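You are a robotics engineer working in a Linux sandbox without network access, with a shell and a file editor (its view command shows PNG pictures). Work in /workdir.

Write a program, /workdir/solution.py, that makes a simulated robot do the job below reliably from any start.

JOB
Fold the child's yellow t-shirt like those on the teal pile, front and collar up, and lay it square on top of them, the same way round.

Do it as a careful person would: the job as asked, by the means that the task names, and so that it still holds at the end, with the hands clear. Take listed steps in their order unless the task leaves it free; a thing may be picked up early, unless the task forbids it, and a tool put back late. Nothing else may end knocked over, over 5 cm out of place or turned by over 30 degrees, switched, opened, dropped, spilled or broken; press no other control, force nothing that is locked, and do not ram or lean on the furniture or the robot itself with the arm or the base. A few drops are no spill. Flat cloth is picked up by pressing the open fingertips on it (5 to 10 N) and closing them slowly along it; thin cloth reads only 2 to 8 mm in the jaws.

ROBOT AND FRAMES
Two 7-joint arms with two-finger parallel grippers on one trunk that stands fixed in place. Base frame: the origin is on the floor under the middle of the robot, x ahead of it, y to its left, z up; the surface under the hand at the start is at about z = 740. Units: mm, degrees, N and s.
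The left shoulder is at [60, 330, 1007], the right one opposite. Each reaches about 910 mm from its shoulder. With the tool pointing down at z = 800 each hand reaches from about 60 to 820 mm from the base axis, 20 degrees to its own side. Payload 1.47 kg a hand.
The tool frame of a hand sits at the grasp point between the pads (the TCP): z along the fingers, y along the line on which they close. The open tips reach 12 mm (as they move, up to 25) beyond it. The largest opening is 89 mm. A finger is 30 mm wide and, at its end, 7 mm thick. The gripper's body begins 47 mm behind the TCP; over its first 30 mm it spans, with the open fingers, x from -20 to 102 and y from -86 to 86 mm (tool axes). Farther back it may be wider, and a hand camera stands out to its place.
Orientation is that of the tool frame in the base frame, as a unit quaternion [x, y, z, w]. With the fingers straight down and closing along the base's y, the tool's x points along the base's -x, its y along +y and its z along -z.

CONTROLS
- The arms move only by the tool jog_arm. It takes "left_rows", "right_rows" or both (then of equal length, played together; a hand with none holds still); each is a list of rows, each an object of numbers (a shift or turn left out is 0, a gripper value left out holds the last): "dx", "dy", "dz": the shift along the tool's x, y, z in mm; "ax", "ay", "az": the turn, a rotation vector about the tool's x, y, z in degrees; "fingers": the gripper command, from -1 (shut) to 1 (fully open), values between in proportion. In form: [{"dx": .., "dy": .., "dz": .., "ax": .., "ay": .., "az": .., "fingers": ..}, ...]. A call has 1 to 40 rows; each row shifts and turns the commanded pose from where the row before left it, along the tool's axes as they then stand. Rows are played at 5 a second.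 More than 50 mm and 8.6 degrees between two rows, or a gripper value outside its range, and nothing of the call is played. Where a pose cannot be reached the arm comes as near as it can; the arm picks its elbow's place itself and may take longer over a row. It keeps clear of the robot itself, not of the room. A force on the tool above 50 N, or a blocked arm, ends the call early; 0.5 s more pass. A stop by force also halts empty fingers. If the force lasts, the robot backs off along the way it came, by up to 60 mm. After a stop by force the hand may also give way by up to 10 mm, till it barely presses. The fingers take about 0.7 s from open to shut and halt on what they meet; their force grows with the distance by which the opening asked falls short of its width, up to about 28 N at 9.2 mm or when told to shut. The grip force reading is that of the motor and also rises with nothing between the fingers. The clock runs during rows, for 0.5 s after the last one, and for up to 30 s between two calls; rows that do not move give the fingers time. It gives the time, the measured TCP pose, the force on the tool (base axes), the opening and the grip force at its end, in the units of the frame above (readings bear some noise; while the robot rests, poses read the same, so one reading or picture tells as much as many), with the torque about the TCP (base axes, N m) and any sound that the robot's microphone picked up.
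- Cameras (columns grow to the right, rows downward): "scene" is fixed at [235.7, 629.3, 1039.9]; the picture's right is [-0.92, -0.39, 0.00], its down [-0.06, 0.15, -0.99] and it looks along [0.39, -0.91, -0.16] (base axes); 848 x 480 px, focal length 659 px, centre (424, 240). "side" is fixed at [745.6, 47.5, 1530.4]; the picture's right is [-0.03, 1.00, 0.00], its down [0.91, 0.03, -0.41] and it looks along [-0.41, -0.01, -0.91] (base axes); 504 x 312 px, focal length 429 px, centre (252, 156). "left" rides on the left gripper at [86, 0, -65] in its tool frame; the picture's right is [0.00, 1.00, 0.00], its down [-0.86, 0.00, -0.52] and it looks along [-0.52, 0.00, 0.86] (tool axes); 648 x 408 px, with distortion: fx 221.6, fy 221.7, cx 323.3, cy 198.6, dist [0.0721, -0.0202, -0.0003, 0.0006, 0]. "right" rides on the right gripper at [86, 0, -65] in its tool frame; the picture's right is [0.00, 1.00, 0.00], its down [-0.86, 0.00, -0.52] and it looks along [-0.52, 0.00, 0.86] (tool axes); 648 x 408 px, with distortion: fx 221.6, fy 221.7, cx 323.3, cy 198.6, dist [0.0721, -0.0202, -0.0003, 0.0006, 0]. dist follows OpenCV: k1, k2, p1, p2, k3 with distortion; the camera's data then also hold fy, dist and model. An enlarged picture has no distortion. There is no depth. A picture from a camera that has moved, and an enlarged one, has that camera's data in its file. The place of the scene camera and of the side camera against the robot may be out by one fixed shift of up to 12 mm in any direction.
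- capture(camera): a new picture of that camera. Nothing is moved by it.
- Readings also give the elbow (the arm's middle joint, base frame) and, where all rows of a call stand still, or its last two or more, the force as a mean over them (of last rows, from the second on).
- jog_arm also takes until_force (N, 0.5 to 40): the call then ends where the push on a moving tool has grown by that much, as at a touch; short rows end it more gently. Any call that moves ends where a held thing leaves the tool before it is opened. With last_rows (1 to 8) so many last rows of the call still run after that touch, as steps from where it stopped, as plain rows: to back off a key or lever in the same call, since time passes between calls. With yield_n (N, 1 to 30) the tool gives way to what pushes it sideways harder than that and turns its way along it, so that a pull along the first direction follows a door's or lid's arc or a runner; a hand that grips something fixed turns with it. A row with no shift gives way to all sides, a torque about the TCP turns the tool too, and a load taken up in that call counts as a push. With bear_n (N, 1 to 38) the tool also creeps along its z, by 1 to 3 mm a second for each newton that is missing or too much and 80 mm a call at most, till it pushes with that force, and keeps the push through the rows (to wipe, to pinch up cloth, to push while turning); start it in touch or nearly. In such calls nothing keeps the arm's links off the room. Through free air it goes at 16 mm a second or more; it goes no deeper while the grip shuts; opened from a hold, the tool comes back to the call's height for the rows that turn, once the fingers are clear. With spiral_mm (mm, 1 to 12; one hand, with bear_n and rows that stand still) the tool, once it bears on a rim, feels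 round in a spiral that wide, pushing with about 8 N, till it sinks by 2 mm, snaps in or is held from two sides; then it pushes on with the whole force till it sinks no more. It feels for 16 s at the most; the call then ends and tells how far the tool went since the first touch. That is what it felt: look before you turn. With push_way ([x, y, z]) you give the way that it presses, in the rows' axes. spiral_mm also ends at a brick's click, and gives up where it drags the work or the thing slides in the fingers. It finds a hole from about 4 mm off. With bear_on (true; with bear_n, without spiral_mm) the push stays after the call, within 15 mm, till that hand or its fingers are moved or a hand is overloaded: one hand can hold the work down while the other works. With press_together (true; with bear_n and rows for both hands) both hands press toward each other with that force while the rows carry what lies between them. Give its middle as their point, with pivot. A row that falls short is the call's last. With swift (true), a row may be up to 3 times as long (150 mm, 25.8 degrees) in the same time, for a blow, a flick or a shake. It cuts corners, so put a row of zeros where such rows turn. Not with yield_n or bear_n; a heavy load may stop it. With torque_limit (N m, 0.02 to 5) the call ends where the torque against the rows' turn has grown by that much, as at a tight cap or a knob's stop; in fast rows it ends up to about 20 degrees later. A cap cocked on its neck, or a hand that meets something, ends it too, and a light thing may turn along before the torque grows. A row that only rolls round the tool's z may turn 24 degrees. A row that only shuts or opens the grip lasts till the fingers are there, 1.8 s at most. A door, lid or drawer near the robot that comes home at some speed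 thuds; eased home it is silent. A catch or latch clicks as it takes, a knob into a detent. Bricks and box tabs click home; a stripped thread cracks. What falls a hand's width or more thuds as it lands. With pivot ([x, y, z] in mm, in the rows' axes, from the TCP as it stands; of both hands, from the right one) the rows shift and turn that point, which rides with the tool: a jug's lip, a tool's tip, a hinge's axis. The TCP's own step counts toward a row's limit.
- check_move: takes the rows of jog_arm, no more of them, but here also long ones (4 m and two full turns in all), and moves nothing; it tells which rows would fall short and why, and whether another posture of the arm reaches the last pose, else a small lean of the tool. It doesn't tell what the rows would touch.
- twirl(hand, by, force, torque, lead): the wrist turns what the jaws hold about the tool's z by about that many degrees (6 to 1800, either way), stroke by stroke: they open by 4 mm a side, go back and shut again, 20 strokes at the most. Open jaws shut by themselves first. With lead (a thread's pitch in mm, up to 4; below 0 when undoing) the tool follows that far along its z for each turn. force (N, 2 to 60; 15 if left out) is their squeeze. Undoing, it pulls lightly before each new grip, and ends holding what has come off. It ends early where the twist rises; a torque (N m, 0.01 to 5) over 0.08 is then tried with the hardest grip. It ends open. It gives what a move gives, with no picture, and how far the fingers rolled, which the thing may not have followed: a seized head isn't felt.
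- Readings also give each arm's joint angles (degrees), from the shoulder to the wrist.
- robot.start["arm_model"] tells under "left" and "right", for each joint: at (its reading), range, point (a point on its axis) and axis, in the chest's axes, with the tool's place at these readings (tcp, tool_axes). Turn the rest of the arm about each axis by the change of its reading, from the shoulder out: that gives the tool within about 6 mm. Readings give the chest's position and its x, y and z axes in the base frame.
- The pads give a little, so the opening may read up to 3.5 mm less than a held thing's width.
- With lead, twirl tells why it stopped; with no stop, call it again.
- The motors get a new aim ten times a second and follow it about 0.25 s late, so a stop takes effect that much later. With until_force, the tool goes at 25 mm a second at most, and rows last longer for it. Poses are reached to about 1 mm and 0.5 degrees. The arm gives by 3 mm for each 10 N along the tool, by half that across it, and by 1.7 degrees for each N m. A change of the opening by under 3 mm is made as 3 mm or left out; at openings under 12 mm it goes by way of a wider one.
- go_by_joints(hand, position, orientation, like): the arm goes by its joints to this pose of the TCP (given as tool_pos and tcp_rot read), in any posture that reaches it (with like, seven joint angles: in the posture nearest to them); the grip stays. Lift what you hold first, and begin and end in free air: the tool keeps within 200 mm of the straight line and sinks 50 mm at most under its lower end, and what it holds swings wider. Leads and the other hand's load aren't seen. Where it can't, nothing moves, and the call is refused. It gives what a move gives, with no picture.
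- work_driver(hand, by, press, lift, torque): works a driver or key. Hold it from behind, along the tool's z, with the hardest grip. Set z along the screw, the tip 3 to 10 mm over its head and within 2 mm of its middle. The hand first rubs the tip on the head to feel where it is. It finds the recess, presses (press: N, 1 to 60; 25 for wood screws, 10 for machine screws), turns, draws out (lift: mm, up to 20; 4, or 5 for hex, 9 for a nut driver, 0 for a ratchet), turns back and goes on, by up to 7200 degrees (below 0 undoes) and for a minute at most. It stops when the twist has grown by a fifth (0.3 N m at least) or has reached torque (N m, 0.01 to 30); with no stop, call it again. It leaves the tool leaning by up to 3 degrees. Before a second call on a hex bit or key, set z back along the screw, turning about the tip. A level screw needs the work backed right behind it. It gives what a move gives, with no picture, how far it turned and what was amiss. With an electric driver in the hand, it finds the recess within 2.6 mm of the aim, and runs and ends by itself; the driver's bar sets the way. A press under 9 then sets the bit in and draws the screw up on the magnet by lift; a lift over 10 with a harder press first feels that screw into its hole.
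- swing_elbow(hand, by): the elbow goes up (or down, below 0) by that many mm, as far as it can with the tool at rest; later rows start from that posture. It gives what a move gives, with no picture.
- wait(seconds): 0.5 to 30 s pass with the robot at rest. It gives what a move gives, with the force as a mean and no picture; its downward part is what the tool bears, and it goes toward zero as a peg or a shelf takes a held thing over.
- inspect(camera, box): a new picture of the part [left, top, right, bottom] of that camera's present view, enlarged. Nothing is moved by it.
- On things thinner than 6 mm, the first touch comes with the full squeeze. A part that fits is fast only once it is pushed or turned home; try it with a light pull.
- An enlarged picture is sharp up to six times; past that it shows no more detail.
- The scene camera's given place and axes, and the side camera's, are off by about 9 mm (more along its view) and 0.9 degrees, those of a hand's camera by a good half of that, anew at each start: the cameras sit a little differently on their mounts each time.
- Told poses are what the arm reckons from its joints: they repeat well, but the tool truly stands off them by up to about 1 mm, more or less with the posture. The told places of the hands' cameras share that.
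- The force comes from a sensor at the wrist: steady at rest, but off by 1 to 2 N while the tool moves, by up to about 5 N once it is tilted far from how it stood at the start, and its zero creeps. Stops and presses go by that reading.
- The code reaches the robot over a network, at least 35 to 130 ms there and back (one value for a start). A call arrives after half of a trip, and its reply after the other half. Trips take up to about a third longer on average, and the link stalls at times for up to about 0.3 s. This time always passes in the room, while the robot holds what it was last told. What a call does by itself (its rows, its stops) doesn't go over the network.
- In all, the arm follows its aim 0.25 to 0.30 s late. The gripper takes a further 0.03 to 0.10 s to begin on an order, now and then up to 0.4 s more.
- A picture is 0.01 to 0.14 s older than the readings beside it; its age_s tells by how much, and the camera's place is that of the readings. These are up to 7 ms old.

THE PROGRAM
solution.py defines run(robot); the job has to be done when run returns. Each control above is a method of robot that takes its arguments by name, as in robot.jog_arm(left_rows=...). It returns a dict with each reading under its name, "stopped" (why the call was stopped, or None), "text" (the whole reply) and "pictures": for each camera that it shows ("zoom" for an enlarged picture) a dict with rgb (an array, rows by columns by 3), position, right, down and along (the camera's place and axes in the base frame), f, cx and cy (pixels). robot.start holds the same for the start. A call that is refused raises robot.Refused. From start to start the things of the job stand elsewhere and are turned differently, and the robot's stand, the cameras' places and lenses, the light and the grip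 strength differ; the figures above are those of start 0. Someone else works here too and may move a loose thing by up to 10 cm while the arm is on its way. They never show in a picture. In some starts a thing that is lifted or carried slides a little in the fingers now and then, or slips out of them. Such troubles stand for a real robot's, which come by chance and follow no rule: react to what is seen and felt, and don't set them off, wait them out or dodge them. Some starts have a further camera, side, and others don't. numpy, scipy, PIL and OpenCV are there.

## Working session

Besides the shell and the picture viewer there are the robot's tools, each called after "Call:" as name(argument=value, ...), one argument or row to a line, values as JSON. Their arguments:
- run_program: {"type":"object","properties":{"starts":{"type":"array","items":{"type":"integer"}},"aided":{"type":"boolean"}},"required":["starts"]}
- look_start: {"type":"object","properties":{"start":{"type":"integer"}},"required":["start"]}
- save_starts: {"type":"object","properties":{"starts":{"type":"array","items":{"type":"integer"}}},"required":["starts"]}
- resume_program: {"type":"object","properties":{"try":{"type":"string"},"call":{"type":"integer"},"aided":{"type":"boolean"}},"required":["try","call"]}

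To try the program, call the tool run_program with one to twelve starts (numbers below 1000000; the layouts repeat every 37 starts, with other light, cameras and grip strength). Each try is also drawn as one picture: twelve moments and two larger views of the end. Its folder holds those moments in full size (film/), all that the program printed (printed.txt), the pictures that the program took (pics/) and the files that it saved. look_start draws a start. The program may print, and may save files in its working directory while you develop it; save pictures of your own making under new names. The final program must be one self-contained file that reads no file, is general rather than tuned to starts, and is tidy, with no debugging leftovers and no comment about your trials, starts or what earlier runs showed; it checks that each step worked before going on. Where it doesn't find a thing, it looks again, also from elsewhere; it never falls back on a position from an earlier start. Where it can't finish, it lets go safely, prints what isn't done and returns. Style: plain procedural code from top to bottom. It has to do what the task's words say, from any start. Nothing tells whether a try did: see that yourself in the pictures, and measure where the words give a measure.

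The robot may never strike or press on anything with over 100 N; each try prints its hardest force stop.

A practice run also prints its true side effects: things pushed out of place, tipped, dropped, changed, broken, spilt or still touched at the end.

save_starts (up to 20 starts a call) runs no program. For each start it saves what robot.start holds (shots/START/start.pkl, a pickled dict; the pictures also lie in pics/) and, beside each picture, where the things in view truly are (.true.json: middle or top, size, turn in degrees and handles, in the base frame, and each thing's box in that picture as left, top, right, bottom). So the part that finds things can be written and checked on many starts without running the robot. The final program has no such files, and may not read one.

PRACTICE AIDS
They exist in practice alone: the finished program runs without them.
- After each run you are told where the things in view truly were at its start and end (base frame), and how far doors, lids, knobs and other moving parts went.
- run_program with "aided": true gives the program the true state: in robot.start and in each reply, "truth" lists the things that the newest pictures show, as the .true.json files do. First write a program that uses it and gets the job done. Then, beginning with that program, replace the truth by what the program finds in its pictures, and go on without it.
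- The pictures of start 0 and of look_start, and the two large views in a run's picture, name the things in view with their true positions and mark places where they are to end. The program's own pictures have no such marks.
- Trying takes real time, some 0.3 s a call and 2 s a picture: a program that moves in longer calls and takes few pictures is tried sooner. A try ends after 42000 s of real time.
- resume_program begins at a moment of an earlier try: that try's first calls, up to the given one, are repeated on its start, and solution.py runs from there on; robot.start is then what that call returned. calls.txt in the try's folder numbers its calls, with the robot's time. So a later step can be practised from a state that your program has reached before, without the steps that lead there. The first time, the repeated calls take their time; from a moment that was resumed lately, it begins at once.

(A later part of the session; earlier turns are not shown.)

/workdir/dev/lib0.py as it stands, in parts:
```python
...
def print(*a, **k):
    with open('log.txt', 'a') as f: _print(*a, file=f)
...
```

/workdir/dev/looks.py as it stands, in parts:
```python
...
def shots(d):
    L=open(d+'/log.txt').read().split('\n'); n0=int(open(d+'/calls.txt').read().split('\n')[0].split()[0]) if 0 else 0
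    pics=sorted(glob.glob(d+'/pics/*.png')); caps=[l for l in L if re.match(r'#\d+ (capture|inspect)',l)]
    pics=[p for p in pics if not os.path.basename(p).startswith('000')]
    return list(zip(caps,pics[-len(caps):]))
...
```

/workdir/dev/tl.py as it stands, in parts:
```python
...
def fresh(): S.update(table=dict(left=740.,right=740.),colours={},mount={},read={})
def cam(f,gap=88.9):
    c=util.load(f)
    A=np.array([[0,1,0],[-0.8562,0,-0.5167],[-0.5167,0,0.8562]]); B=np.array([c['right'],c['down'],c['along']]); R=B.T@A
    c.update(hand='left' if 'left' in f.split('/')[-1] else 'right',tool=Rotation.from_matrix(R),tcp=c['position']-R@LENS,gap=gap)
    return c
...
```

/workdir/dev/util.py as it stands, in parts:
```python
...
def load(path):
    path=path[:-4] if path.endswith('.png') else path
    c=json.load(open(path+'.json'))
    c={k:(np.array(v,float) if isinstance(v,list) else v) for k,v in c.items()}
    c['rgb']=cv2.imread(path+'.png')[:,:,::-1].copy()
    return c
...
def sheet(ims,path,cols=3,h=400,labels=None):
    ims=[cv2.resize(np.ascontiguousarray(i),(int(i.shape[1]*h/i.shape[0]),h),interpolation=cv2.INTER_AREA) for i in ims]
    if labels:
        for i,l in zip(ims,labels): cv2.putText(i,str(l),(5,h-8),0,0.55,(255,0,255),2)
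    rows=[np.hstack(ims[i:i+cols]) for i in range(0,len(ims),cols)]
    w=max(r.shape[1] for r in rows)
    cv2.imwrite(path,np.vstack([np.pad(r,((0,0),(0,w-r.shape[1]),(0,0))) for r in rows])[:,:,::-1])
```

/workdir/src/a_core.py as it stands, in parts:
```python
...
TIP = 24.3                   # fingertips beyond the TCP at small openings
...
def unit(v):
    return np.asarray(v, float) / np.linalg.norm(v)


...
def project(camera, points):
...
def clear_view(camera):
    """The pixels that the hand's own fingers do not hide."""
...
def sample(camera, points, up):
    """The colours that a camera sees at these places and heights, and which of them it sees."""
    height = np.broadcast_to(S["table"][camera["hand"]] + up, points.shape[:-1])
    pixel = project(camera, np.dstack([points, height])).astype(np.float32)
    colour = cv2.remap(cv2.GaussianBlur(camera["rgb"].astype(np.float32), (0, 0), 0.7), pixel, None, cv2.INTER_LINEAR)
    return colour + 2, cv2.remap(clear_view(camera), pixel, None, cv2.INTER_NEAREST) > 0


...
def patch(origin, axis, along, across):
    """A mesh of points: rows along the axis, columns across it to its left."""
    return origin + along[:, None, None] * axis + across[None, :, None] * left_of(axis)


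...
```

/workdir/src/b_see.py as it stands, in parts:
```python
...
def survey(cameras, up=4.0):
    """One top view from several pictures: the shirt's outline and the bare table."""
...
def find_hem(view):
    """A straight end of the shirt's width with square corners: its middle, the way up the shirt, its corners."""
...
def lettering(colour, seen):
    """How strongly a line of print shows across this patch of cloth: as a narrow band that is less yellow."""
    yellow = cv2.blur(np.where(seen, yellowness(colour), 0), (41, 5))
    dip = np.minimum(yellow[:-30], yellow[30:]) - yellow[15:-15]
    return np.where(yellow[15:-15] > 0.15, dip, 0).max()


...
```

View /workdir/start0/pics/000_scene.png

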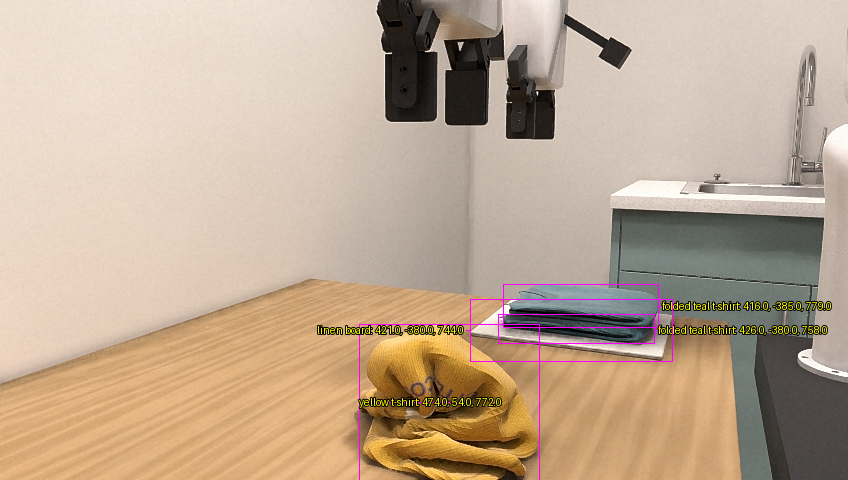

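```bash
cd /workdir && ls runs | tail -15 && ls runs/010_start0 runs/010_start0/film && cat shots/0/pics/*side*.true.json | head -c 2500; echo; cat dev/looks.py dev/tr.py dev/tl.py dev/ed.py dev/kin.py
```

```text
009_start6
009_start8
009_start9
010_start0
010_start1
010_start10
010_start16
010_start2
010_start20
010_start25
010_start33
010_start4
010_start6
010_start8
010_start9
runs/010_start0:
calls.txt
film
film.png
log.txt
pics
printed.txt
solution.py

runs/010_start0/film:
00_0s.png
01_14s.png
02_30s.png
03_57s.png
04_69s.png
05_85s.png
06_99s.png
07_113s.png
08_132s.png
09_153s.png
10_181s.png
11_200s.png
{"time_s": 0.0, "things": [{"name": "yellow t-shirt", "centre": [474.0, 54.0, 772.0], "corners": [[373.0, 106.0, 744.0], [522.0, -63.0, 748.0], [572.0, 10.0, 742.0], [403.0, 154.0, 744.0]], "top_z": 851.0, "own_corners": [[395.0, 50.0, 741.0], [467.0, 59.0, 741.0], [523.0, -44.0, 741.0], [419.0, 131.0, 741.0]], "lies_open": 0.2, "neck": [558.0, 32.0, 745.0], "box": [189, 144, 302, 242]}, {"name": "folded teal t-shirt", "centre": [416.0, -385.0, 779.0], "size": [189.0, 229.0, 21.0], "yaw": -89.0, "tilt": 0, "foot_top_z": [769.0, 790.0], "box": [0, 99, 78, 204]}, {"name": "folded teal t-shirt", "centre": [426.0, -380.0, 758.0], "size": [189.0, 229.0, 21.0], "yaw": -91.0, "tilt": 0, "foot_top_z": [746.0, 770.0], "box": [0, 110, 86, 211]}, {"name": "linen board", "centre": [421.0, -380.0, 744.0], "size": [230.0, 270.0, 8.0], "yaw": -90.0, "tilt": 0, "foot_top_z": [740.0, 748.0], "box": [0, 98, 105, 227]}]}
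# usage: looks.py run [starts...]  -> one row per try: top views of every look that differs
import sys,re,glob,os;sys.path.insert(0,'/workdir/dev')
import util,numpy as np,cv2
def shots(d):
    L=open(d+'/log.txt').read().split('\n'); n0=int(open(d+'/calls.txt').read().split('\n')[0].split()[0]) if 0 else 0
    pics=sorted(glob.glob(d+'/pics/*.png')); caps=[l for l in L if re.match(r'#\d+ (capture|inspect)',l)]
    pics=[p for p in pics if not os.path.basename(p).startswith('000')]
    return list(zip(caps,pics[-len(caps):]))
def top(f,res=2.4,x=(200,860),y=(-290,290),z=746):
    return util.ortho(util.load(f),x[0],x[1],y[0],y[1],z,res)
if __name__=='__main__':
    run=sys.argv[1]; rows=[]
    ds=[f'/workdir/runs/{run}_start{s}' for s in sys.argv[2:]] or sorted(glob.glob(f'/workdir/runs/{run}_start*'),key=lambda d:int(d.split('start')[1]))
    ims=[];labs=[]
    for d in ds:
        last=None
        for l,f in shots(d):
            if "capture right ['shoot', 'look']" in l:
                im=top(f); m=cv2.blur(((im[...,1].astype(int)-im[...,2])>0.52*im[...,1]).astype(np.float32),(5,5))
                if last is not None and np.abs(m-last).mean()>0.008: ims.append(im); labs.append(d.split('start')[1]+':'+l.split()[0])
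                last=m
    util.sheet(ims,'/workdir/view/a.png',8,230,labs)
import sys;sys.path.insert(0,'/workdir/dev')
import util,looks,numpy as np,cv2,re
run=sys.argv[1]; ims=[];labs=[]
for s in sys.argv[2:]:
    d=f'/workdir/runs/{run}_start{s}'; L=looks.shots(d)
    D=[f for l,f in L if 'dev_pictures' in l]
    pile=[float(x) for x in re.search(r'pile \{middle: \[(\S+) (\S+)\]',open(d+'/log.txt').read()).groups()]
    def crop(f,P,r):
        c=util.load(f); u=util.project(c,np.array(P,float)); k=int(r*c['f']/np.linalg.norm(P-c['position'])); im=np.pad(c['rgb'],((600,600),(600,600),(0,0)))
        u=np.clip(u,-300,900).astype(int)+600
        return cv2.resize(im[u[1]-k:u[1]+k,u[0]-k:u[0]+k],(260,260),interpolation=cv2.INTER_CUBIC)
    def tcp(i): c=util.load(D[3*i+2]); return c['position']+c['along']*100-c['down']*40
    ims+=[crop(D[2],tcp(0),95),crop(D[3],tcp(1)-[0,0,90],170),crop(D[4],tcp(1)-[0,0,90],170),crop(D[5],tcp(1),95),crop(D[11],tcp(3),95)]
    ims.append(util.ortho(util.load([f for l,f in L if 'view_of_pile' in l][-1]),pile[0]-170,pile[0]+170,pile[1]-170,pile[1]+170,800,1.3))
    labs+=[s,'','','','','']
util.sheet(ims,'/workdir/view/a.png',6,260,labs)
import sys;sys.path.insert(0,'/workdir/dev')
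import util,glob,numpy as np,cv2,re
from scipy.spatial.transform import Rotation
src="".join(open("/workdir/src/"+f).read() for f in ("a_core.py","b_see.py"))
def log(*a): pass
exec(src)
def fresh(): S.update(table=dict(left=740.,right=740.),colours={},mount={},read={})
def cam(f,gap=88.9):
    c=util.load(f)
    A=np.array([[0,1,0],[-0.8562,0,-0.5167],[-0.5167,0,0.8562]]); B=np.array([c['right'],c['down'],c['along']]); R=B.T@A
    c.update(hand='left' if 'left' in f.split('/')[-1] else 'right',tool=Rotation.from_matrix(R),tcp=c['position']-R@LENS,gap=gap)
    return c
def draw(view,extra=None,k=0,x=(130,900),y=(-330,450),scale=1):
    col=np.zeros(view['views'][0][0].shape,np.float32)
    for c,s in view['views'][::-1]: col[s]=c[s]
    im=col.clip(0,255).astype(np.uint8)
    im[view['letters']]=(255,0,255); im[view['motif']]=(0,255,255)
    im=cv2.resize(im,None,fx=scale,fy=scale,interpolation=cv2.INTER_CUBIC)
    def px(p): return tuple((((np.array(p)-[MAP_X[0],MAP_Y[0]])/CELL+0.5)*scale)[::-1].astype(int).tolist())
    for p in view['outline']: im[px(p)[::-1]]=(0,0,255)
    for p in extra or []: cv2.circle(im,px(p),3,(255,0,0),-1)
    a,b=px((x[0],y[0])),px((x[1],y[1]))
    return im[a[1]:b[1],a[0]:b[0]][::-1,::-1]
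import re
def sub(f,a,b,n=1):
    p='/workdir/src/'+f if '/' not in f else f; s=open(p).read()
    assert s.count(a)>=1,(f,a)
    assert n!=1 or s.count(a)==1,('many',a)
    open(p,'w').write(s.replace(a,b))
def fn(f,name,new):
    p='/workdir/src/'+f; s=open(p).read()
    m=re.search(r'^def '+name+r'\(.*?(?=^\S|\Z)',s[s.index('def '+name+'('):].replace('def '+name+'(','def '+name+'(',1),re.S|re.M) 
    a=s.index('def '+name+'('); b=a+4
    m=re.search(r'^(def |class |# ---)',s[b:],re.M)
    b=b+m.start() if m else len(s)
    new=new.strip('\n')
    open(p,'w').write(s[:a]+(new+('\n\n\n' if m else '\n') if new else '')+s[b:])
import pickle,numpy as np
from scipy.spatial.transform import Rotation as Rot
M=pickle.load(open('/workdir/shots/0/start.pkl','rb'))['arm_model']
CH=np.array([0,0,1007.])
def fk(h,q,full=False):
    m=M[h]; R=np.eye(3); t=np.zeros(3); pts=[];axs=[]
    for a,p,d in zip(np.array(m['axis']),np.array(m['point']),np.radians(np.array(q)-m['at'])):
        a=a/np.linalg.norm(a)
        pts.append(R@p+t+CH); axs.append(R@a)
        Q=Rot.from_rotvec(a*d).as_matrix()
        t=t+R@(p-Q@p); R=R@Q
    p=R@np.array(m['tcp'])+t+CH; T=R@np.array(m['tool_axes']).T
    return (p,T,np.array(pts),np.array(axs)) if full else (p,T)
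def ik(h,p,R,q0,it=60):
    q=np.array(q0,float); rg=np.array(M[h]['range'])
    for i in range(it):
        x,T,pts,axs=fk(h,q,True)
        e=np.r_[(p-x)/300,Rot.from_matrix(R.as_matrix()@T.T).as_rotvec()]
        if np.linalg.norm(e)<1e-3: break
        J=np.vstack([np.cross(axs,x-pts).T/300,axs.T])
        dq=J.T@np.linalg.solve(J@J.T+0.003*np.eye(6),e)
        dq*=min(1,0.3/np.abs(dq).max())
        q=np.clip(q+np.degrees(dq),rg[:,0],rg[:,1])
    return q,np.linalg.norm(e[:3])*300,np.degrees(np.linalg.norm(e[3:]))
if __name__=='__main__':
    np.set_printoptions(precision=1,suppress=True)
    print(fk('left',[36.7, 30.1, -10.3, 23.0, 6.5, 127.0, -148.3]))
    for h in ('left','right'):
        p,T,pts,axs=fk(h,np.zeros(7),True); print(p,T,pts,axs,sep='\n')
```

```bash
cd /workdir && python - <<'E'
import json,glob,numpy as np
for s in range(37):
    T={}
    for f in glob.glob(f'shots/{s}/pics/*.true.json'):
        for t in json.load(open(f))['things']:
            T.setdefault(t['name']+str(t.get('foot_top_z',[0])[0]>760),t)
    y=T['yellow t-shirtFalse']; b=T.get('linen boardFalse'); p=T.get('folded teal t-shirtTrue')
    print(s,[int(v) for v in y['centre'][:2]],b and ([int(v) for v in b['centre'][:2]],b['yaw']),p and ([int(v) for v in p['centre'][:2]],p['yaw']),[k for k in T if 'shirt' not in k and 'board' not in k], end=' | ' if s%2==0 else '\n')
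E
python dev/looks.py 010 0 1 2 9 4 6; cat dev/util.py
```

```text
0 [474, 54] ([421, -380], -90.0) ([416, -385], -89.0) [] | 1 [474, 4] ([415, -434], -90.0) ([410, -438], -88.0) []
2 [524, -96] None ([463, -541], -88.0) [] | 3 [474, 4] ([415, -434], -89.0) ([409, -439], -88.0) []
4 [518, -164] None ([466, -585], -89.0) [] | 5 [518, -114] None ([466, -535], -89.0) []
6 [468, -114] ([421, -530], -90.0) ([416, -535], -89.0) [] | 7 [474, 4] None ([416, -435], -89.0) []
8 [518, -14] ([471, -430], -90.0) ([466, -435], -89.0) [] | 9 [574, -96] ([521, -530], -90.0) ([516, -534], -89.0) []
10 [518, -64] ([471, -480], -90.0) ([466, -485], -89.0) [] | 11 [518, -164] ([471, -580], -90.0) ([466, -585], -89.0) []
12 [524, -96] None None [] | 13 [474, -96] ([421, -530], -90.0) ([416, -535], -89.0) []
14 [474, 4] ([421, -430], -90.0) ([416, -435], -89.0) [] | 15 [518, -14] ([471, -430], -90.0) ([466, -435], -89.0) []
16 [568, -114] ([521, -530], -90.0) ([516, -534], -89.0) [] | 17 [518, -64] ([471, -480], -90.0) ([466, -485], -89.0) []
18 [468, -114] ([421, -530], -90.0) ([416, -535], -89.0) [] | 19 [474, 4] ([421, -430], -90.0) ([416, -435], -89.0) []
20 [524, 4] ([471, -430], -90.0) ([466, -435], -89.0) [] | 21 [574, -96] ([521, -530], -90.0) ([516, -534], -89.0) []
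22 [518, -64] None ([466, -485], -89.0) [] | 23 [524, 4] ([471, -430], -90.0) ([466, -435], -89.0) []
24 [568, -114] ([521, -530], -90.0) ([516, -534], -89.0) [] | 25 [524, -46] ([471, -480], -90.0) ([466, -485], -89.0) []
26 [518, -64] ([471, -480], -90.0) ([466, -485], -89.0) [] | 27 [518, -64] ([471, -480], -90.0) ([466, -485], -89.0) []
28 [518, -64] ([471, -480], -90.0) ([466, -485], -89.0) [] | 29 [518, -64] ([471, -480], -90.0) ([466, -485], -89.0) []
30 [524, -46] ([471, -480], -90.0) ([466, -485], -89.0) [] | 31 [524, -46] ([471, -480], -90.0) ([466, -485], -89.0) []
32 [524, -46] ([471, -480], -90.0) ([466, -485], -89.0) [] | 33 [518, -64] ([471, -480], -90.0) ([466, -485], -89.0) []
34 [524, -46] ([471, -480], -90.0) ([466, -485], -89.0) [] | 35 [524, -46] ([471, -480], -90.0) ([466, -485], -89.0) []
36 [518, -64] ([471, -480], -90.0) ([466, -485], -89.0) [] | import json,glob,os,numpy as np,cv2
def load(path):
    path=path[:-4] if path.endswith('.png') else path
    c=json.load(open(path+'.json'))
    c={k:(np.array(v,float) if isinstance(v,list) else v) for k,v in c.items()}
    c['rgb']=cv2.imread(path+'.png')[:,:,::-1].copy()
    return c
def project(c,P):
    d=np.asarray(P,float)-c['position']
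    z=d@c['along']; x=d@c['right']/z; y=d@c['down']/z
    if c.get('dist') is not None:
        k1,k2,p1,p2,k3=c['dist']; r2=x*x+y*y; s=1+k1*r2+k2*r2*r2+k3*r2**3
        x,y=x*s+2*p1*x*y+p2*(r2+2*x*x), y*s+p1*(r2+2*y*y)+2*p2*x*y
    return np.stack([c['cx']+c['f']*x,c['cy']+c.get('fy',c['f'])*y],-1)
def ortho(c,x0,x1,y0,y1,z=745,res=1.0):
    # picture rows = -x (far at top), cols = -y
    xs=np.arange(x1,x0,-res); ys=np.arange(y1,y0,-res)
    X,Y=np.meshgrid(xs,ys,indexing='ij')
    uv=project(c,np.stack([X,Y,np.full_like(X,z)],-1)).astype(np.float32)
    return cv2.remap(c['rgb'],uv[...,0],uv[...,1],cv2.INTER_LINEAR)
def grid(im,x1,y1,res=1.0,step=50):
    im=im.copy()
    for x in range(-1000,1200,step):
        r=int((x1-x)/res)
        if 0<=r<im.shape[0]:
            cv2.line(im,(0,r),(8,r),(255,0,0),1); cv2.putText(im,str(x),(9,r+4),0,0.35,(255,0,0),1)
            for y in range(-1000,1200,step):
                cv2.circle(im,(int((y1-y)/res),r),1,(0,0,255),-1)
    for y in range(-1000,1200,step):
        r=int((y1-y)/res)
        if 0<=r<im.shape[1]:
            cv2.line(im,(r,0),(r,8),(255,0,0),1); cv2.putText(im,str(y),(r-10,18),0,0.35,(255,0,0),1)
    return im
def sheet(ims,path,cols=3,h=400,labels=None):
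    ims=[cv2.resize(np.ascontiguousarray(i),(int(i.shape[1]*h/i.shape[0]),h),interpolation=cv2.INTER_AREA) for i in ims]
    if labels:
        for i,l in zip(ims,labels): cv2.putText(i,str(l),(5,h-8),0,0.55,(255,0,255),2)
    rows=[np.hstack(ims[i:i+cols]) for i in range(0,len(ims),cols)]
    w=max(r.shape[1] for r in rows)
    cv2.imwrite(path,np.vstack([np.pad(r,((0,0),(0,w-r.shape[1]),(0,0))) for r in rows])[:,:,::-1])
```

View /workdir/view/a.png

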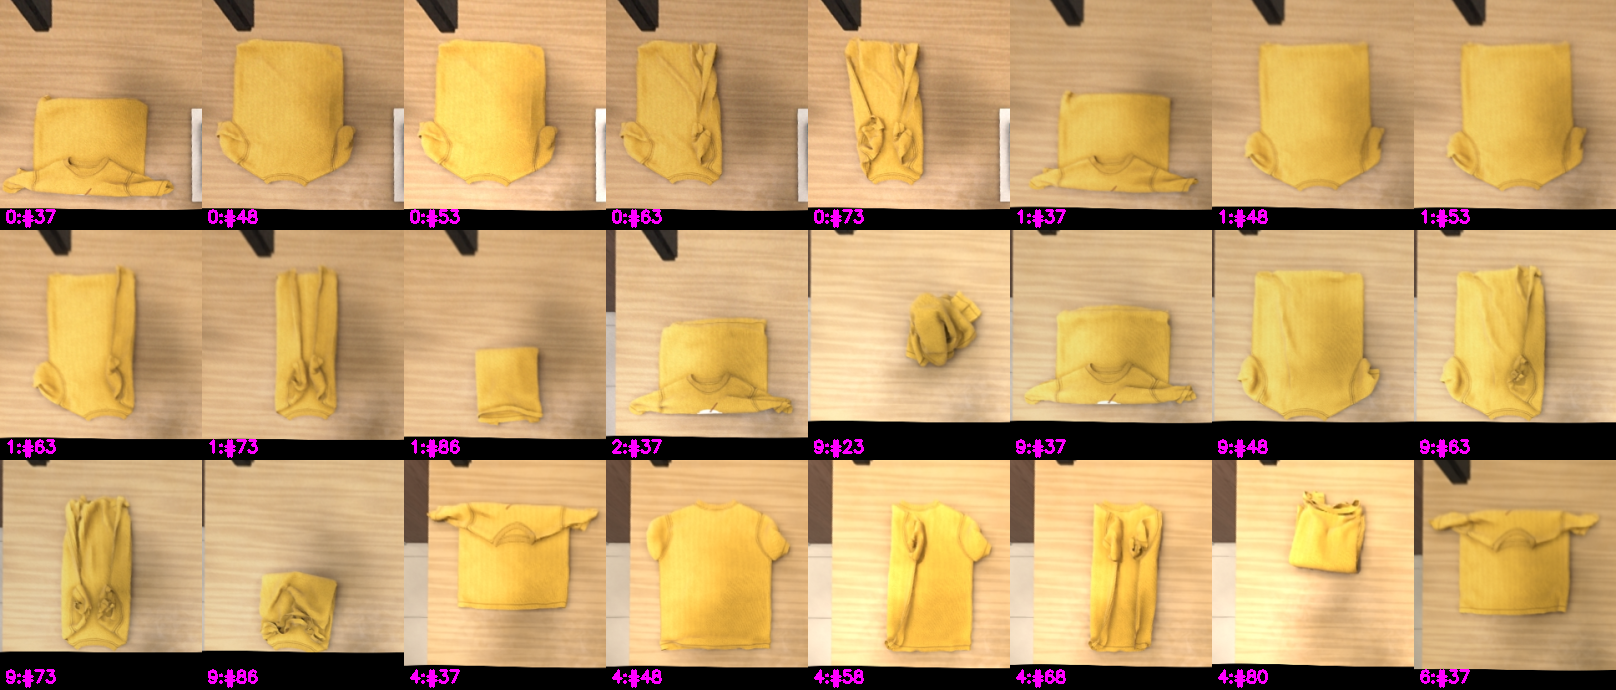

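```bash
cd /workdir && python - <<'E'
import sys;sys.path.insert(0,'dev')
import util,looks,numpy as np
ims=[];labs=[]
for s in (0,1,9,4,6,8):
    L=looks.shots(f'runs/010_start{s}')
    H=[(l,f) for l,f in L if "'shake_out']" in l and "'pinch'" not in l][:2]
    for l,f in H:
        c=util.load(f); ims.append(c['rgb']); labs.append(f"{s} {l.split()[2]}")
        if s in (0,4): print(l,c['position'].round(),c['along'].round(2),c['right'].round(2))
util.sheet(ims,'view/a.png',4,250,labs)
E
grep -n "shake_out\|drape" runs/010_start0/log.txt | cut -c1-200 | head -14
```

```text
#31 capture left ['shoot', 'shake_out'] gap 2.3 [ 330.  272. 1286.] [ 0.51  0.   -0.86] [0.01 1.   0.01]
#32 capture right ['shoot', 'shake_out'] gap 2.3 [ 506. -222. 1284.] [-0.52  0.   -0.86] [-0.01 -1.    0.  ]
#31 capture left ['shoot', 'shake_out'] gap 2.4 [ 339.  222. 1285.] [ 0.51 -0.   -0.86] [0.01 1.   0.  ]
#32 capture right ['shoot', 'shake_out'] gap 3.2 [ 514. -270. 1284.] [-0.52 -0.01 -0.85] [-0.   -1.    0.01]
33:#24 t=30.5 jog_arm ['pinch', 'shake_out'] L [412.5, 142.9, 836.6] w29.9 F[-0.1, -0.3, 0.5] R [522.1, -48.7, 835.8] w29.9 F[-0.2, -0.6, 0.5] 
39:#27 t=31.8 jog_arm ['pinch', 'shake_out'] L [410.9, 144.6, 781.0] w29.9 F[-0.1, -0.4, 0.5] R [523.0, -51.6, 780.0] w29.9 F[0.1, -0.4, 0.5] 
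40:#28 t=48.0 jog_arm ['pinch', 'shake_out'] L [412.5, 142.1, 767.7] w2.3 F[0.0, -0.9, 7.3] R [524.6, -50.2, 766.7] w2.3 F[-0.5, 1.5, 6.3] 
41:#29 t=50.8 jog_arm ['hang_up', 'shake_out'] L [418.9, 134.6, 1220.9] w2.1 F[-0.2, -0.2, -0.4] R [418.0, -82.9, 1220.3] w2.3 F[0.4, 0.3, 0.1] 
42:#30 t=57.3 jog_arm ['shake_out', 'run'] L [417.4, 272.4, 1220.9] w2.3 F[-0.1, -2.2, 0.1] R [418.2, -221.4, 1219.6] w2.3 F[-0.3, 2.2, -0.2] stopped in row 16 (left hand): the force on the tool chang
43:#31 capture left ['shoot', 'shake_out'] gap 2.3
44:#32 capture right ['shoot', 'shake_out'] gap 2.3
46:#33 t=62.9 jog_arm ['drape', 'shake_out'] L [328.7, 268.1, 772.6] w2.3 F[-0.2, -1.7, 0.6] R [327.8, -218.2, 772.3] w2.3 F[0.2, 1.2, 0.4] 
47:#34 t=65.1 jog_arm ['let_go', 'shake_out'] L [329.3, 284.0, 811.9] w33.5 F[-0.2, 0.0, -0.1] R [327.4, -233.9, 811.6] w34.3 F[0.1, -0.2, 0.3] 
65:#44 t=91.0 jog_arm ['drape', 'lay_face_down'] L [723.0, 156.2, 773.4] w5.7 F[-0.3, -0.2, 0.5] R [724.9, -109.0, 772.3] w1.6 F[0.1, 0.1, 1.7] 
129:#82 t=167.2 jog_arm ['pinch', 'shake_out'] L [751.6, 150.1, 838.3] w29.6 F[-0.5, -1.0, 0.6] R [350.4, -12.7, 835.1] w29.9 F[0.6, 0.2, 0.3] 
135:#85 t=168.5 jog_arm ['pinch', 'shake_out'] L [751.2, 156.5, 779.4] w29.9 F[-0.5, -0.2, 0.3] R [349.4, -11.1, 780.1] w29.9 F[0.4, -0.2, 0.5] 
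136:#86 t=181.3 jog_arm ['pinch', 'shake_out'] L [752.4, 152.0, 769.3] w5.2 F[-1.5, 1.1, 7.0] R [352.4, -8.8, 766.3] w3.6 F[1.5, 0.9, 7.2] 
137:#87 t=184.8 jog_arm ['hang_up', 'shake_out'] L [419.6, 239.8, 1223.5] w2.3 F[-0.2, -0.8, 0.0] R [420.5, -186.2, 1222.6] w2.1 F[0.3, -0.3, 0.2] 
```

View /workdir/view/a.png

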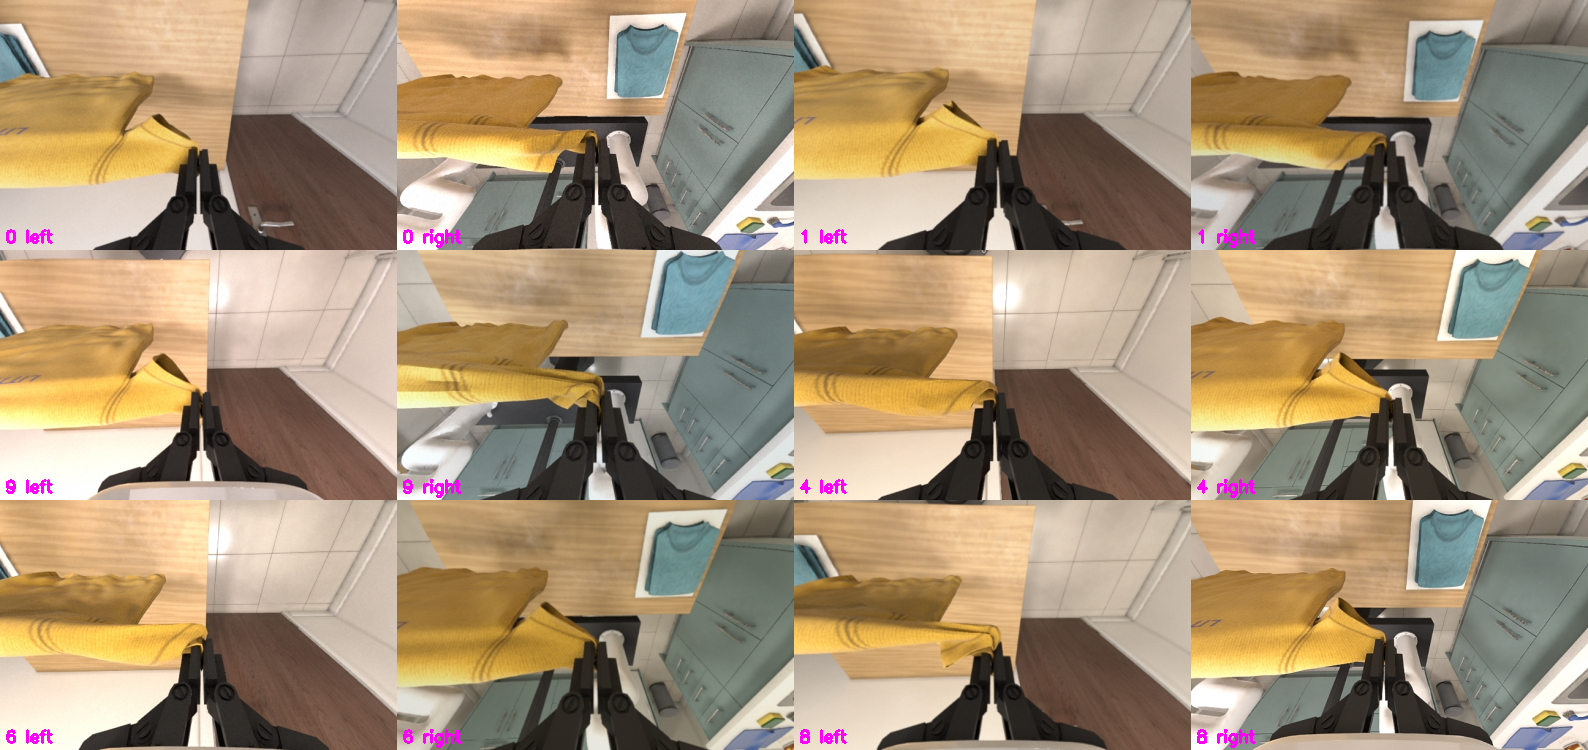

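```bash
cd /workdir && cat > dev/hang.py <<'E'
import sys;sys.path.insert(0,'dev')
from tl import *
import looks
run=sys.argv[1]
ims=[];labs=[]
for d in sorted(glob.glob(f'runs/{run}_start*'),key=lambda d:int(d.split('start')[1])):
    s=d.split('start')[1]; L=looks.shots(d)
    H=[f for l,f in L if ("'shake_out']" in l or 'facing' in l) and "'pinch'" not in l][:2]
    C=[cam(f,2) for f in H]
    tips=[c['tcp']+c['tool'].apply([0,0,TIP]) for c in C]; mid=(tips[0]+tips[1])/2; u=unit(tips[0]-tips[1])
    out=[]
    for c in C:
        P=mid+np.arange(-20.,260)[:,None,None]*np.array([0,0,-1])+np.arange(-130.,131)[None,:,None]*u
        px=project(c,P).astype(np.float32)
        col=cv2.remap(cv2.GaussianBlur(c['rgb'].astype(np.float32),(0,0),0.7),px,None,cv2.INTER_LINEAR)
        seen=cv2.remap(clear_view(c),px,None,cv2.INTER_NEAREST)>0
        ims.append(col.astype(np.uint8)); labs.append(s+c['hand'][0])
        out.append(round(float(lettering(col[50:190,60:200]+2,seen[50:190,60:200])),2))
    print(s,out,end='; ')
util.sheet(ims,'view/a.png',8,200,labs)
E
python dev/hang.py 010
```

```text
0 [0.11, 0.06]; 1 [0.05, 0.05]; 2 [0.01, 0.05]; 4 [0.08, 0.06]; 6 [0.05, 0.01]; 8 [0.05, 0.08]; 9 [0.12, 0.08]; 10 [0.08, 0.03]; 16 [0.09, 0.16]; 20 [0.15, 0.06]; 25 [0.14, 0.05]; 33 [0.06, 0.06]; 
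```

View /workdir/view/a.png

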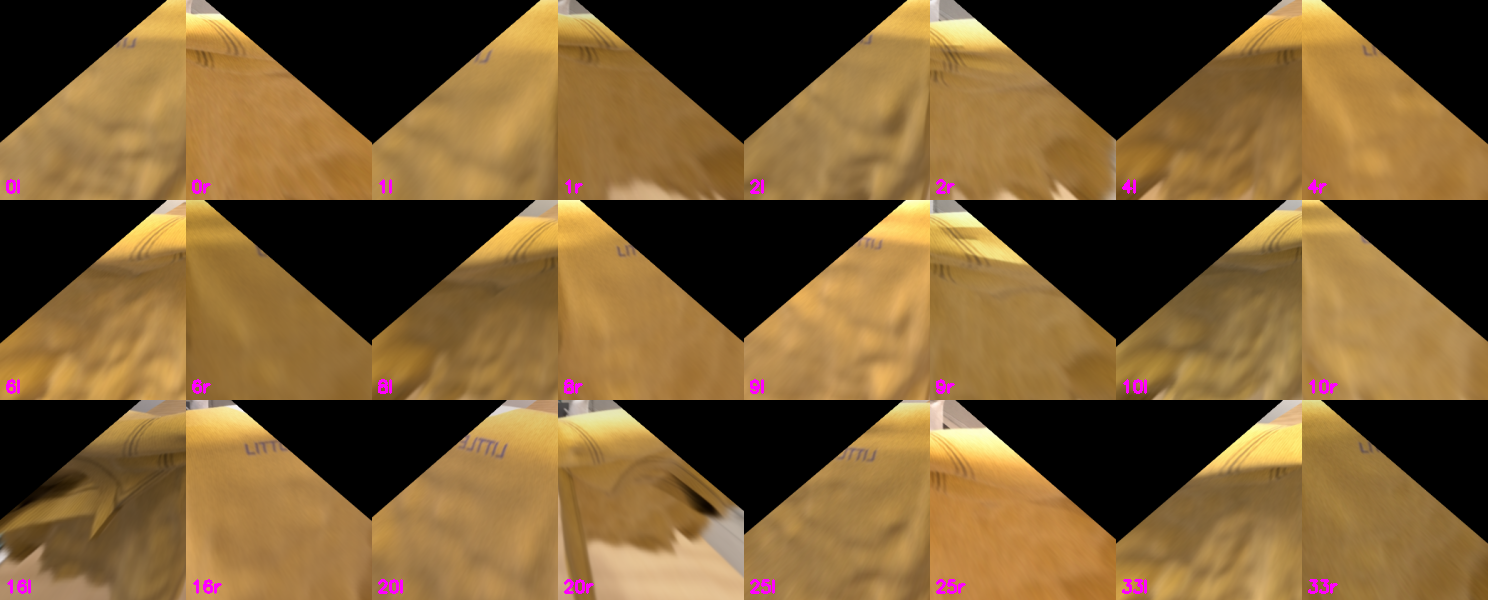

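```bash
cd /workdir && for s in 0 1 2 9; do echo == $s; grep -B1 -A1 '!!' runs/010_start$s/log.txt | grep -v capture | cut -c1-330 | head -8; done; grep -h "fold_side\|turn_over" runs/010_start1/log.txt | grep jog | cut -c1-170; python dev/kin.py | head -24; head -c 900 runs/010_start0/calls.txt
```

```text
== 0
#49 t=103.4 jog_arm ['pinch', 'fold_side'] L [481.5, -110.4, 830.9] w25.5 F[-0.3, -0.1, 0.2] R [720.4, -98.1, 828.9] w26.5 F[-0.1, 0.4, 0.2] 
   !! left hand out of reach, approached as far as the arm can: row 14 (row 14: the arm would meet the other arm; short by 24.0 mm and 0.0 degrees)
SETBACK the edge is out of reach
== 1
#49 t=102.9 jog_arm ['pinch', 'fold_side'] L [477.0, -141.0, 831.1] w25.7 F[0.1, 0.0, 0.3] R [716.7, -130.4, 829.7] w25.7 F[-0.3, 0.0, 0.2] 
   !! left hand out of reach, approached as far as the arm can: row 14 (row 14: the arm would meet the other arm; short by 38.0 mm and 0.0 degrees)
SETBACK the edge is out of reach
== 2
#38 t=66.1 jog_arm ['pinch', 'fold_side'] L [393.6, 97.8, 971.7] w47.3 F[-1.0, -1.8, -4.6] R [389.6, -98.9, 971.7] w39.5 F[-1.9, 0.5, -3.6] stopped in row 14 (left hand): the force on the tool passed its limit at 88 N (the readings are from after the stop) (hand on the other arm); the commanded pose is now the measured one
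   !! left hand out of reach, approached as far as the arm can: row 14 (row 14: the arm would meet the other arm; short by 9.0 mm and 1.0 degrees)
SETBACK the edge is out of reach
--
#53 t=90.9 jog_arm ['pinch', 'fold_side'] L [392.7, 97.3, 968.4] w46.5 F[-0.2, -0.4, -0.9] R [389.8, -97.5, 970.8] w40.3 F[-0.2, 0.4, -1.2] stopped in row 14 (left hand): the force on the tool passed its limit at 78 N (the readings are from after the stop) (hand on the other arm); the commanded pose is now the measured one
   !! left hand out of reach, approached as far as the arm can: row 14 (row 14: the arm would meet the other arm; short by 10.0 mm and 1.0 degrees)
SETBACK the edge is out of reach
== 9
#49 t=99.7 jog_arm ['pinch', 'fold_side'] L [445.9, -154.4, 830.5] w25.7 F[0.0, -0.3, -0.1] R [712.5, -134.4, 829.5] w25.7 F[-0.1, 0.1, 0.0] 
   !! left hand out of reach, approached as far as the arm can: row 13 (row 13: the arm would meet the other arm; short by 24.0 mm and 0.0 degrees)
SETBACK the edge is out of reach
#49 t=102.9 jog_arm ['pinch', 'fold_side'] L [477.0, -141.0, 831.1] w25.7 F[0.1, 0.0, 0.3] R [716.7, -130.4, 829.7] w25.7 F[-0.3, 0.0, 0.2] 
#54 t=112.2 jog_arm ['pinch', 'fold_side'] L [472.6, -179.0, 831.6] w25.7 F[0.3, 0.3, 0.3] R [717.1, -131.7, 830.4] w25.7 F[0.2, 0.0, 0.6] 
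#57 t=113.8 jog_arm ['pinch', 'fold_side'] L [468.8, -172.2, 774.9] w25.7 F[-0.2, 0.2, 0.3] R [717.1, -133.0, 774.5] w25.7 F[-0.2, -0.4, 0.3] 
#58 t=117.5 jog_arm ['pinch', 'fold_side'] L [469.8, -160.7, 769.2] w5.9 F[-0.7, -1.5, 7.5] R [719.4, -121.3, 767.7] w4.3 F[-0.5, -1.8, 6.6] 
#59 t=120.7 jog_arm ['turn_over', 'fold_side'] L [465.9, -25.9, 774.3] w4.7 F[-1.0, -1.3, 6.1] R [713.8, -48.7, 772.6] w4.3 F[0.3, -0.4, 3.9] 
#60 t=123.2 jog_arm ['let_go', 'turn_over'] L [464.4, -7.9, 810.1] w33.9 F[-0.2, 0.1, 0.2] R [712.2, -33.0, 810.5] w34.3 F[0.0, -0.1, 0.4] 
#64 t=131.7 jog_arm ['pinch', 'fold_side'] L [729.8, 143.9, 828.2] w25.7 F[-0.2, 0.0, 0.2] R [417.1, 182.5, 829.7] w26.5 F[0.0, -0.3, 0.5] 
#67 t=133.3 jog_arm ['pinch', 'fold_side'] L [729.8, 146.7, 775.0] w25.7 F[-0.3, 0.2, 0.2] R [418.1, 184.6, 775.8] w26.5 F[-0.2, -0.3, 0.5] 
#68 t=137.1 jog_arm ['pinch', 'fold_side'] L [730.8, 132.9, 768.0] w4.3 F[-0.4, 1.7, 6.4] R [417.8, 174.9, 769.4] w3.9 F[0.3, 1.9, 7.2] 
#69 t=140.2 jog_arm ['turn_over', 'fold_side'] L [725.3, 42.5, 772.8] w3.9 F[-1.2, 1.2, 5.6] R [414.4, 11.8, 774.9] w3.9 F[-1.0, 0.8, 6.5] 
#70 t=142.6 jog_arm ['let_go', 'turn_over'] L [724.0, 26.5, 809.0] w34.3 F[-0.1, -0.1, -0.1] R [413.7, -5.2, 811.4] w33.5 F[-0.1, -0.3, -0.2] 
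#80 t=167.7 jog_arm ['turn_over', 'fold_in_half'] L [347.6, 56.7, 777.0] w8.2 F[-0.8, -0.1, 11.6] R [328.7, -58.2, 773.5] w6.6 F[0.2, -0.4, 5.1] 
#81 t=170.0 jog_arm ['let_go', 'turn_over'] L [330.2, 58.0, 813.3] w33.9 F[-0.4, 0.3, 0.0] R [311.8, -56.8, 811.7] w34.3 F[-0.2, -0.2, 0.8] 
(array([ 472.5,   56.2, 1256.2]), array([[-1.,  0.,  0.],
       [ 0.,  1., -0.],
       [-0., -0., -1.]]))
[ -41.1  329.9 1889.3]
[[-1.  0. -0.]
 [-0. -1. -0.]
 [-0. -0.  1.]]
[[  60.   330.  1007. ]
 [  60.   330.  1007. ]
 [  60.   330.  1300. ]
 [ 112.5  329.9 1300. ]
 [  34.9  330.  1642.5]
 [  34.9  330.  1642.5]
 [ -41.1  329.9 1739.5]]
[[ 0.  0. -1.]
 [-0.  1.  0.]
 [ 0.  0. -1.]
 [-0.  1.  0.]
 [ 0.  0. -1.]
 [ 0.  1.  0.]
 [ 0.  0. -1.]]
[ -41.  -329.9 1889.3]
[[-1.  0.  0.]
 [-0. -1.  0.]
1 1.4 s go_by_joints
2 3.4 s go_by_joints
3 4.6 s jog_arm
4 4.6 s capture
5 4.7 s capture
6 4.9 s capture
7 7.2 s jog_arm
8 7.2 s capture
9 8.4 s jog_arm
10 8.5 s capture
11 9.7 s jog_arm
12 11.5 s jog_arm
13 14.3 s jog_arm
14 16.6 s jog_arm
15 16.7 s capture
16 17.9 s jog_arm
17 17.9 s capture
18 19.1 s jog_arm
19 21.1 s jog_arm
20 23.8 s jog_arm
21 25.0 s jog_arm
22 25.1 s capture
23 25.1 s capture
24 30.5 s jog_arm
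25 30.5 s capture
26 30.6 s capture
27 31.8 s jog_arm
28 48.0 s jog_arm
29 50.8 s jog_arm
30 57.3 s jog_arm
31 57.4 s capture
32 57.4 s capture
33 62.9 s jog_arm
34 65.1 s jog_arm
35 69.1 s jog_arm
36 69.2 s capture
37 69.2 s capture
38 77.8 s jog_arm
39 77.8 s capture
40 77.9 s capture
41 79.1 s jog_arm
42 82.7 s jog_arm
43 85.5 s jog_arm
44 91.0 s jog_arm
45 93.3 s jog_arm
46 98.7 s jog_arm
47 98.8 s capture
48 98.8 s capture
49 103.4 s jog_arm
50 105.3 s jog_arm
51 108.5
```

```bash
cd /workdir && cat > dev/flap.py <<'E'
import sys;sys.path.insert(0,'dev')
from tl import *
import looks
ims=[];labs=[]
for d in sys.argv[1:]:
    d='runs/'+d; L=looks.shots(d)
    i=next(i for i,(l,f) in enumerate(L) if "'shake_out']" in l and "'pinch'" not in l)
    F=[f for l,f in L[i:] if "'look']" in l][:2]
    fresh(); C=[cam(f) for f in F]; v=survey(C); hem=find_hem(v)
    if hem is None: print(d,'no hem'); continue
    P=patch(hem['middle'],hem['axis'],np.arange(330.,120,-1),np.arange(270.,-271,-1))
    im=sample(C[1],P,10)[0].clip(0,255).astype(np.uint8).copy()
    for a in range(150,330,50): im[330-a,::6]=(255,0,0)
    im[::6,[210,330]]=(0,0,255)
    ims.append(im); labs.append(d[5:]+' L%.0f w%.0f'%(hem['length'],hem['width']))
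util.sheet(ims,'view/a.png',3,210,labs)
E
python dev/flap.py 010_start0 010_start1 010_start9 010_start4 010_start6 010_start8 010_start10 010_start16 010_start33 009_start4 009_start6 009_start8
```

```text
Traceback (most recent call last):
  File "/workdir/dev/flap.py", line 7, in <module>
    i=next(i for i,(l,f) in enumerate(L) if "'shake_out']" in l and "'pinch'" not in l)
StopIteration
```

View /workdir/view/a.png

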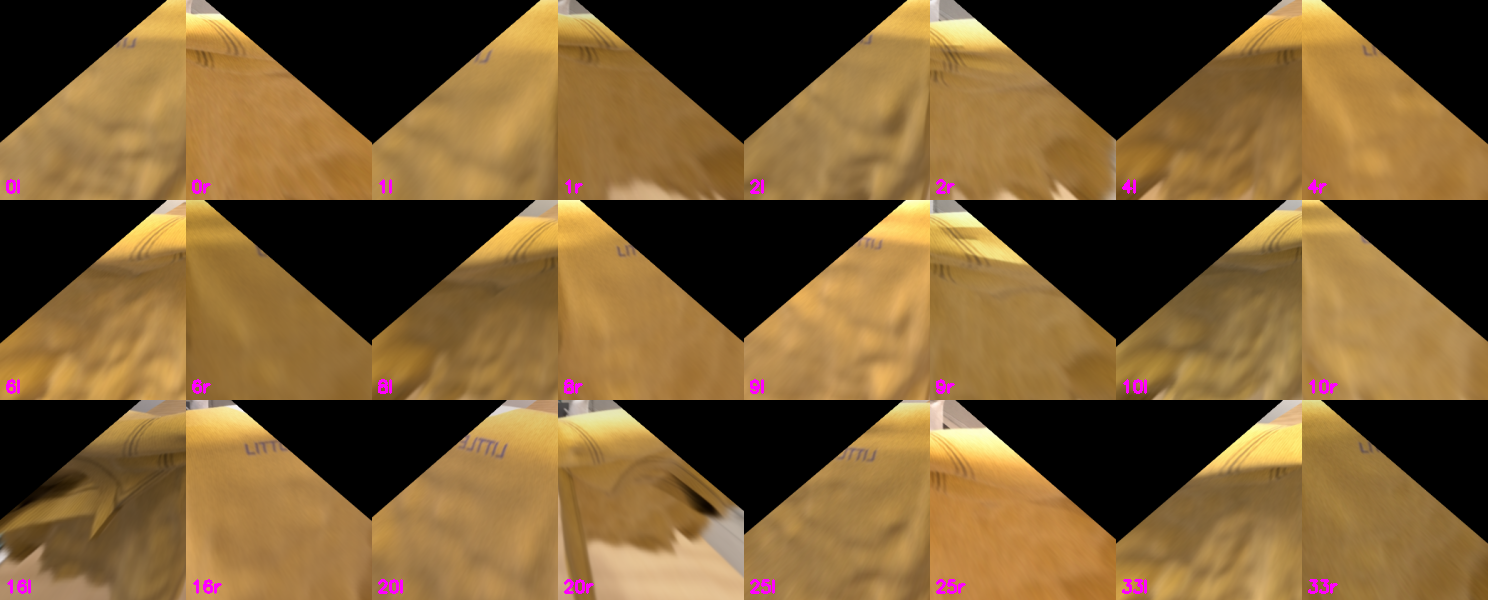

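```bash
cd /workdir && python dev/flap.py 010_start0 010_start1 010_start9 010_start4 010_start6 010_start8 010_start10 010_start16 010_start33
```

```text
(no output)
```

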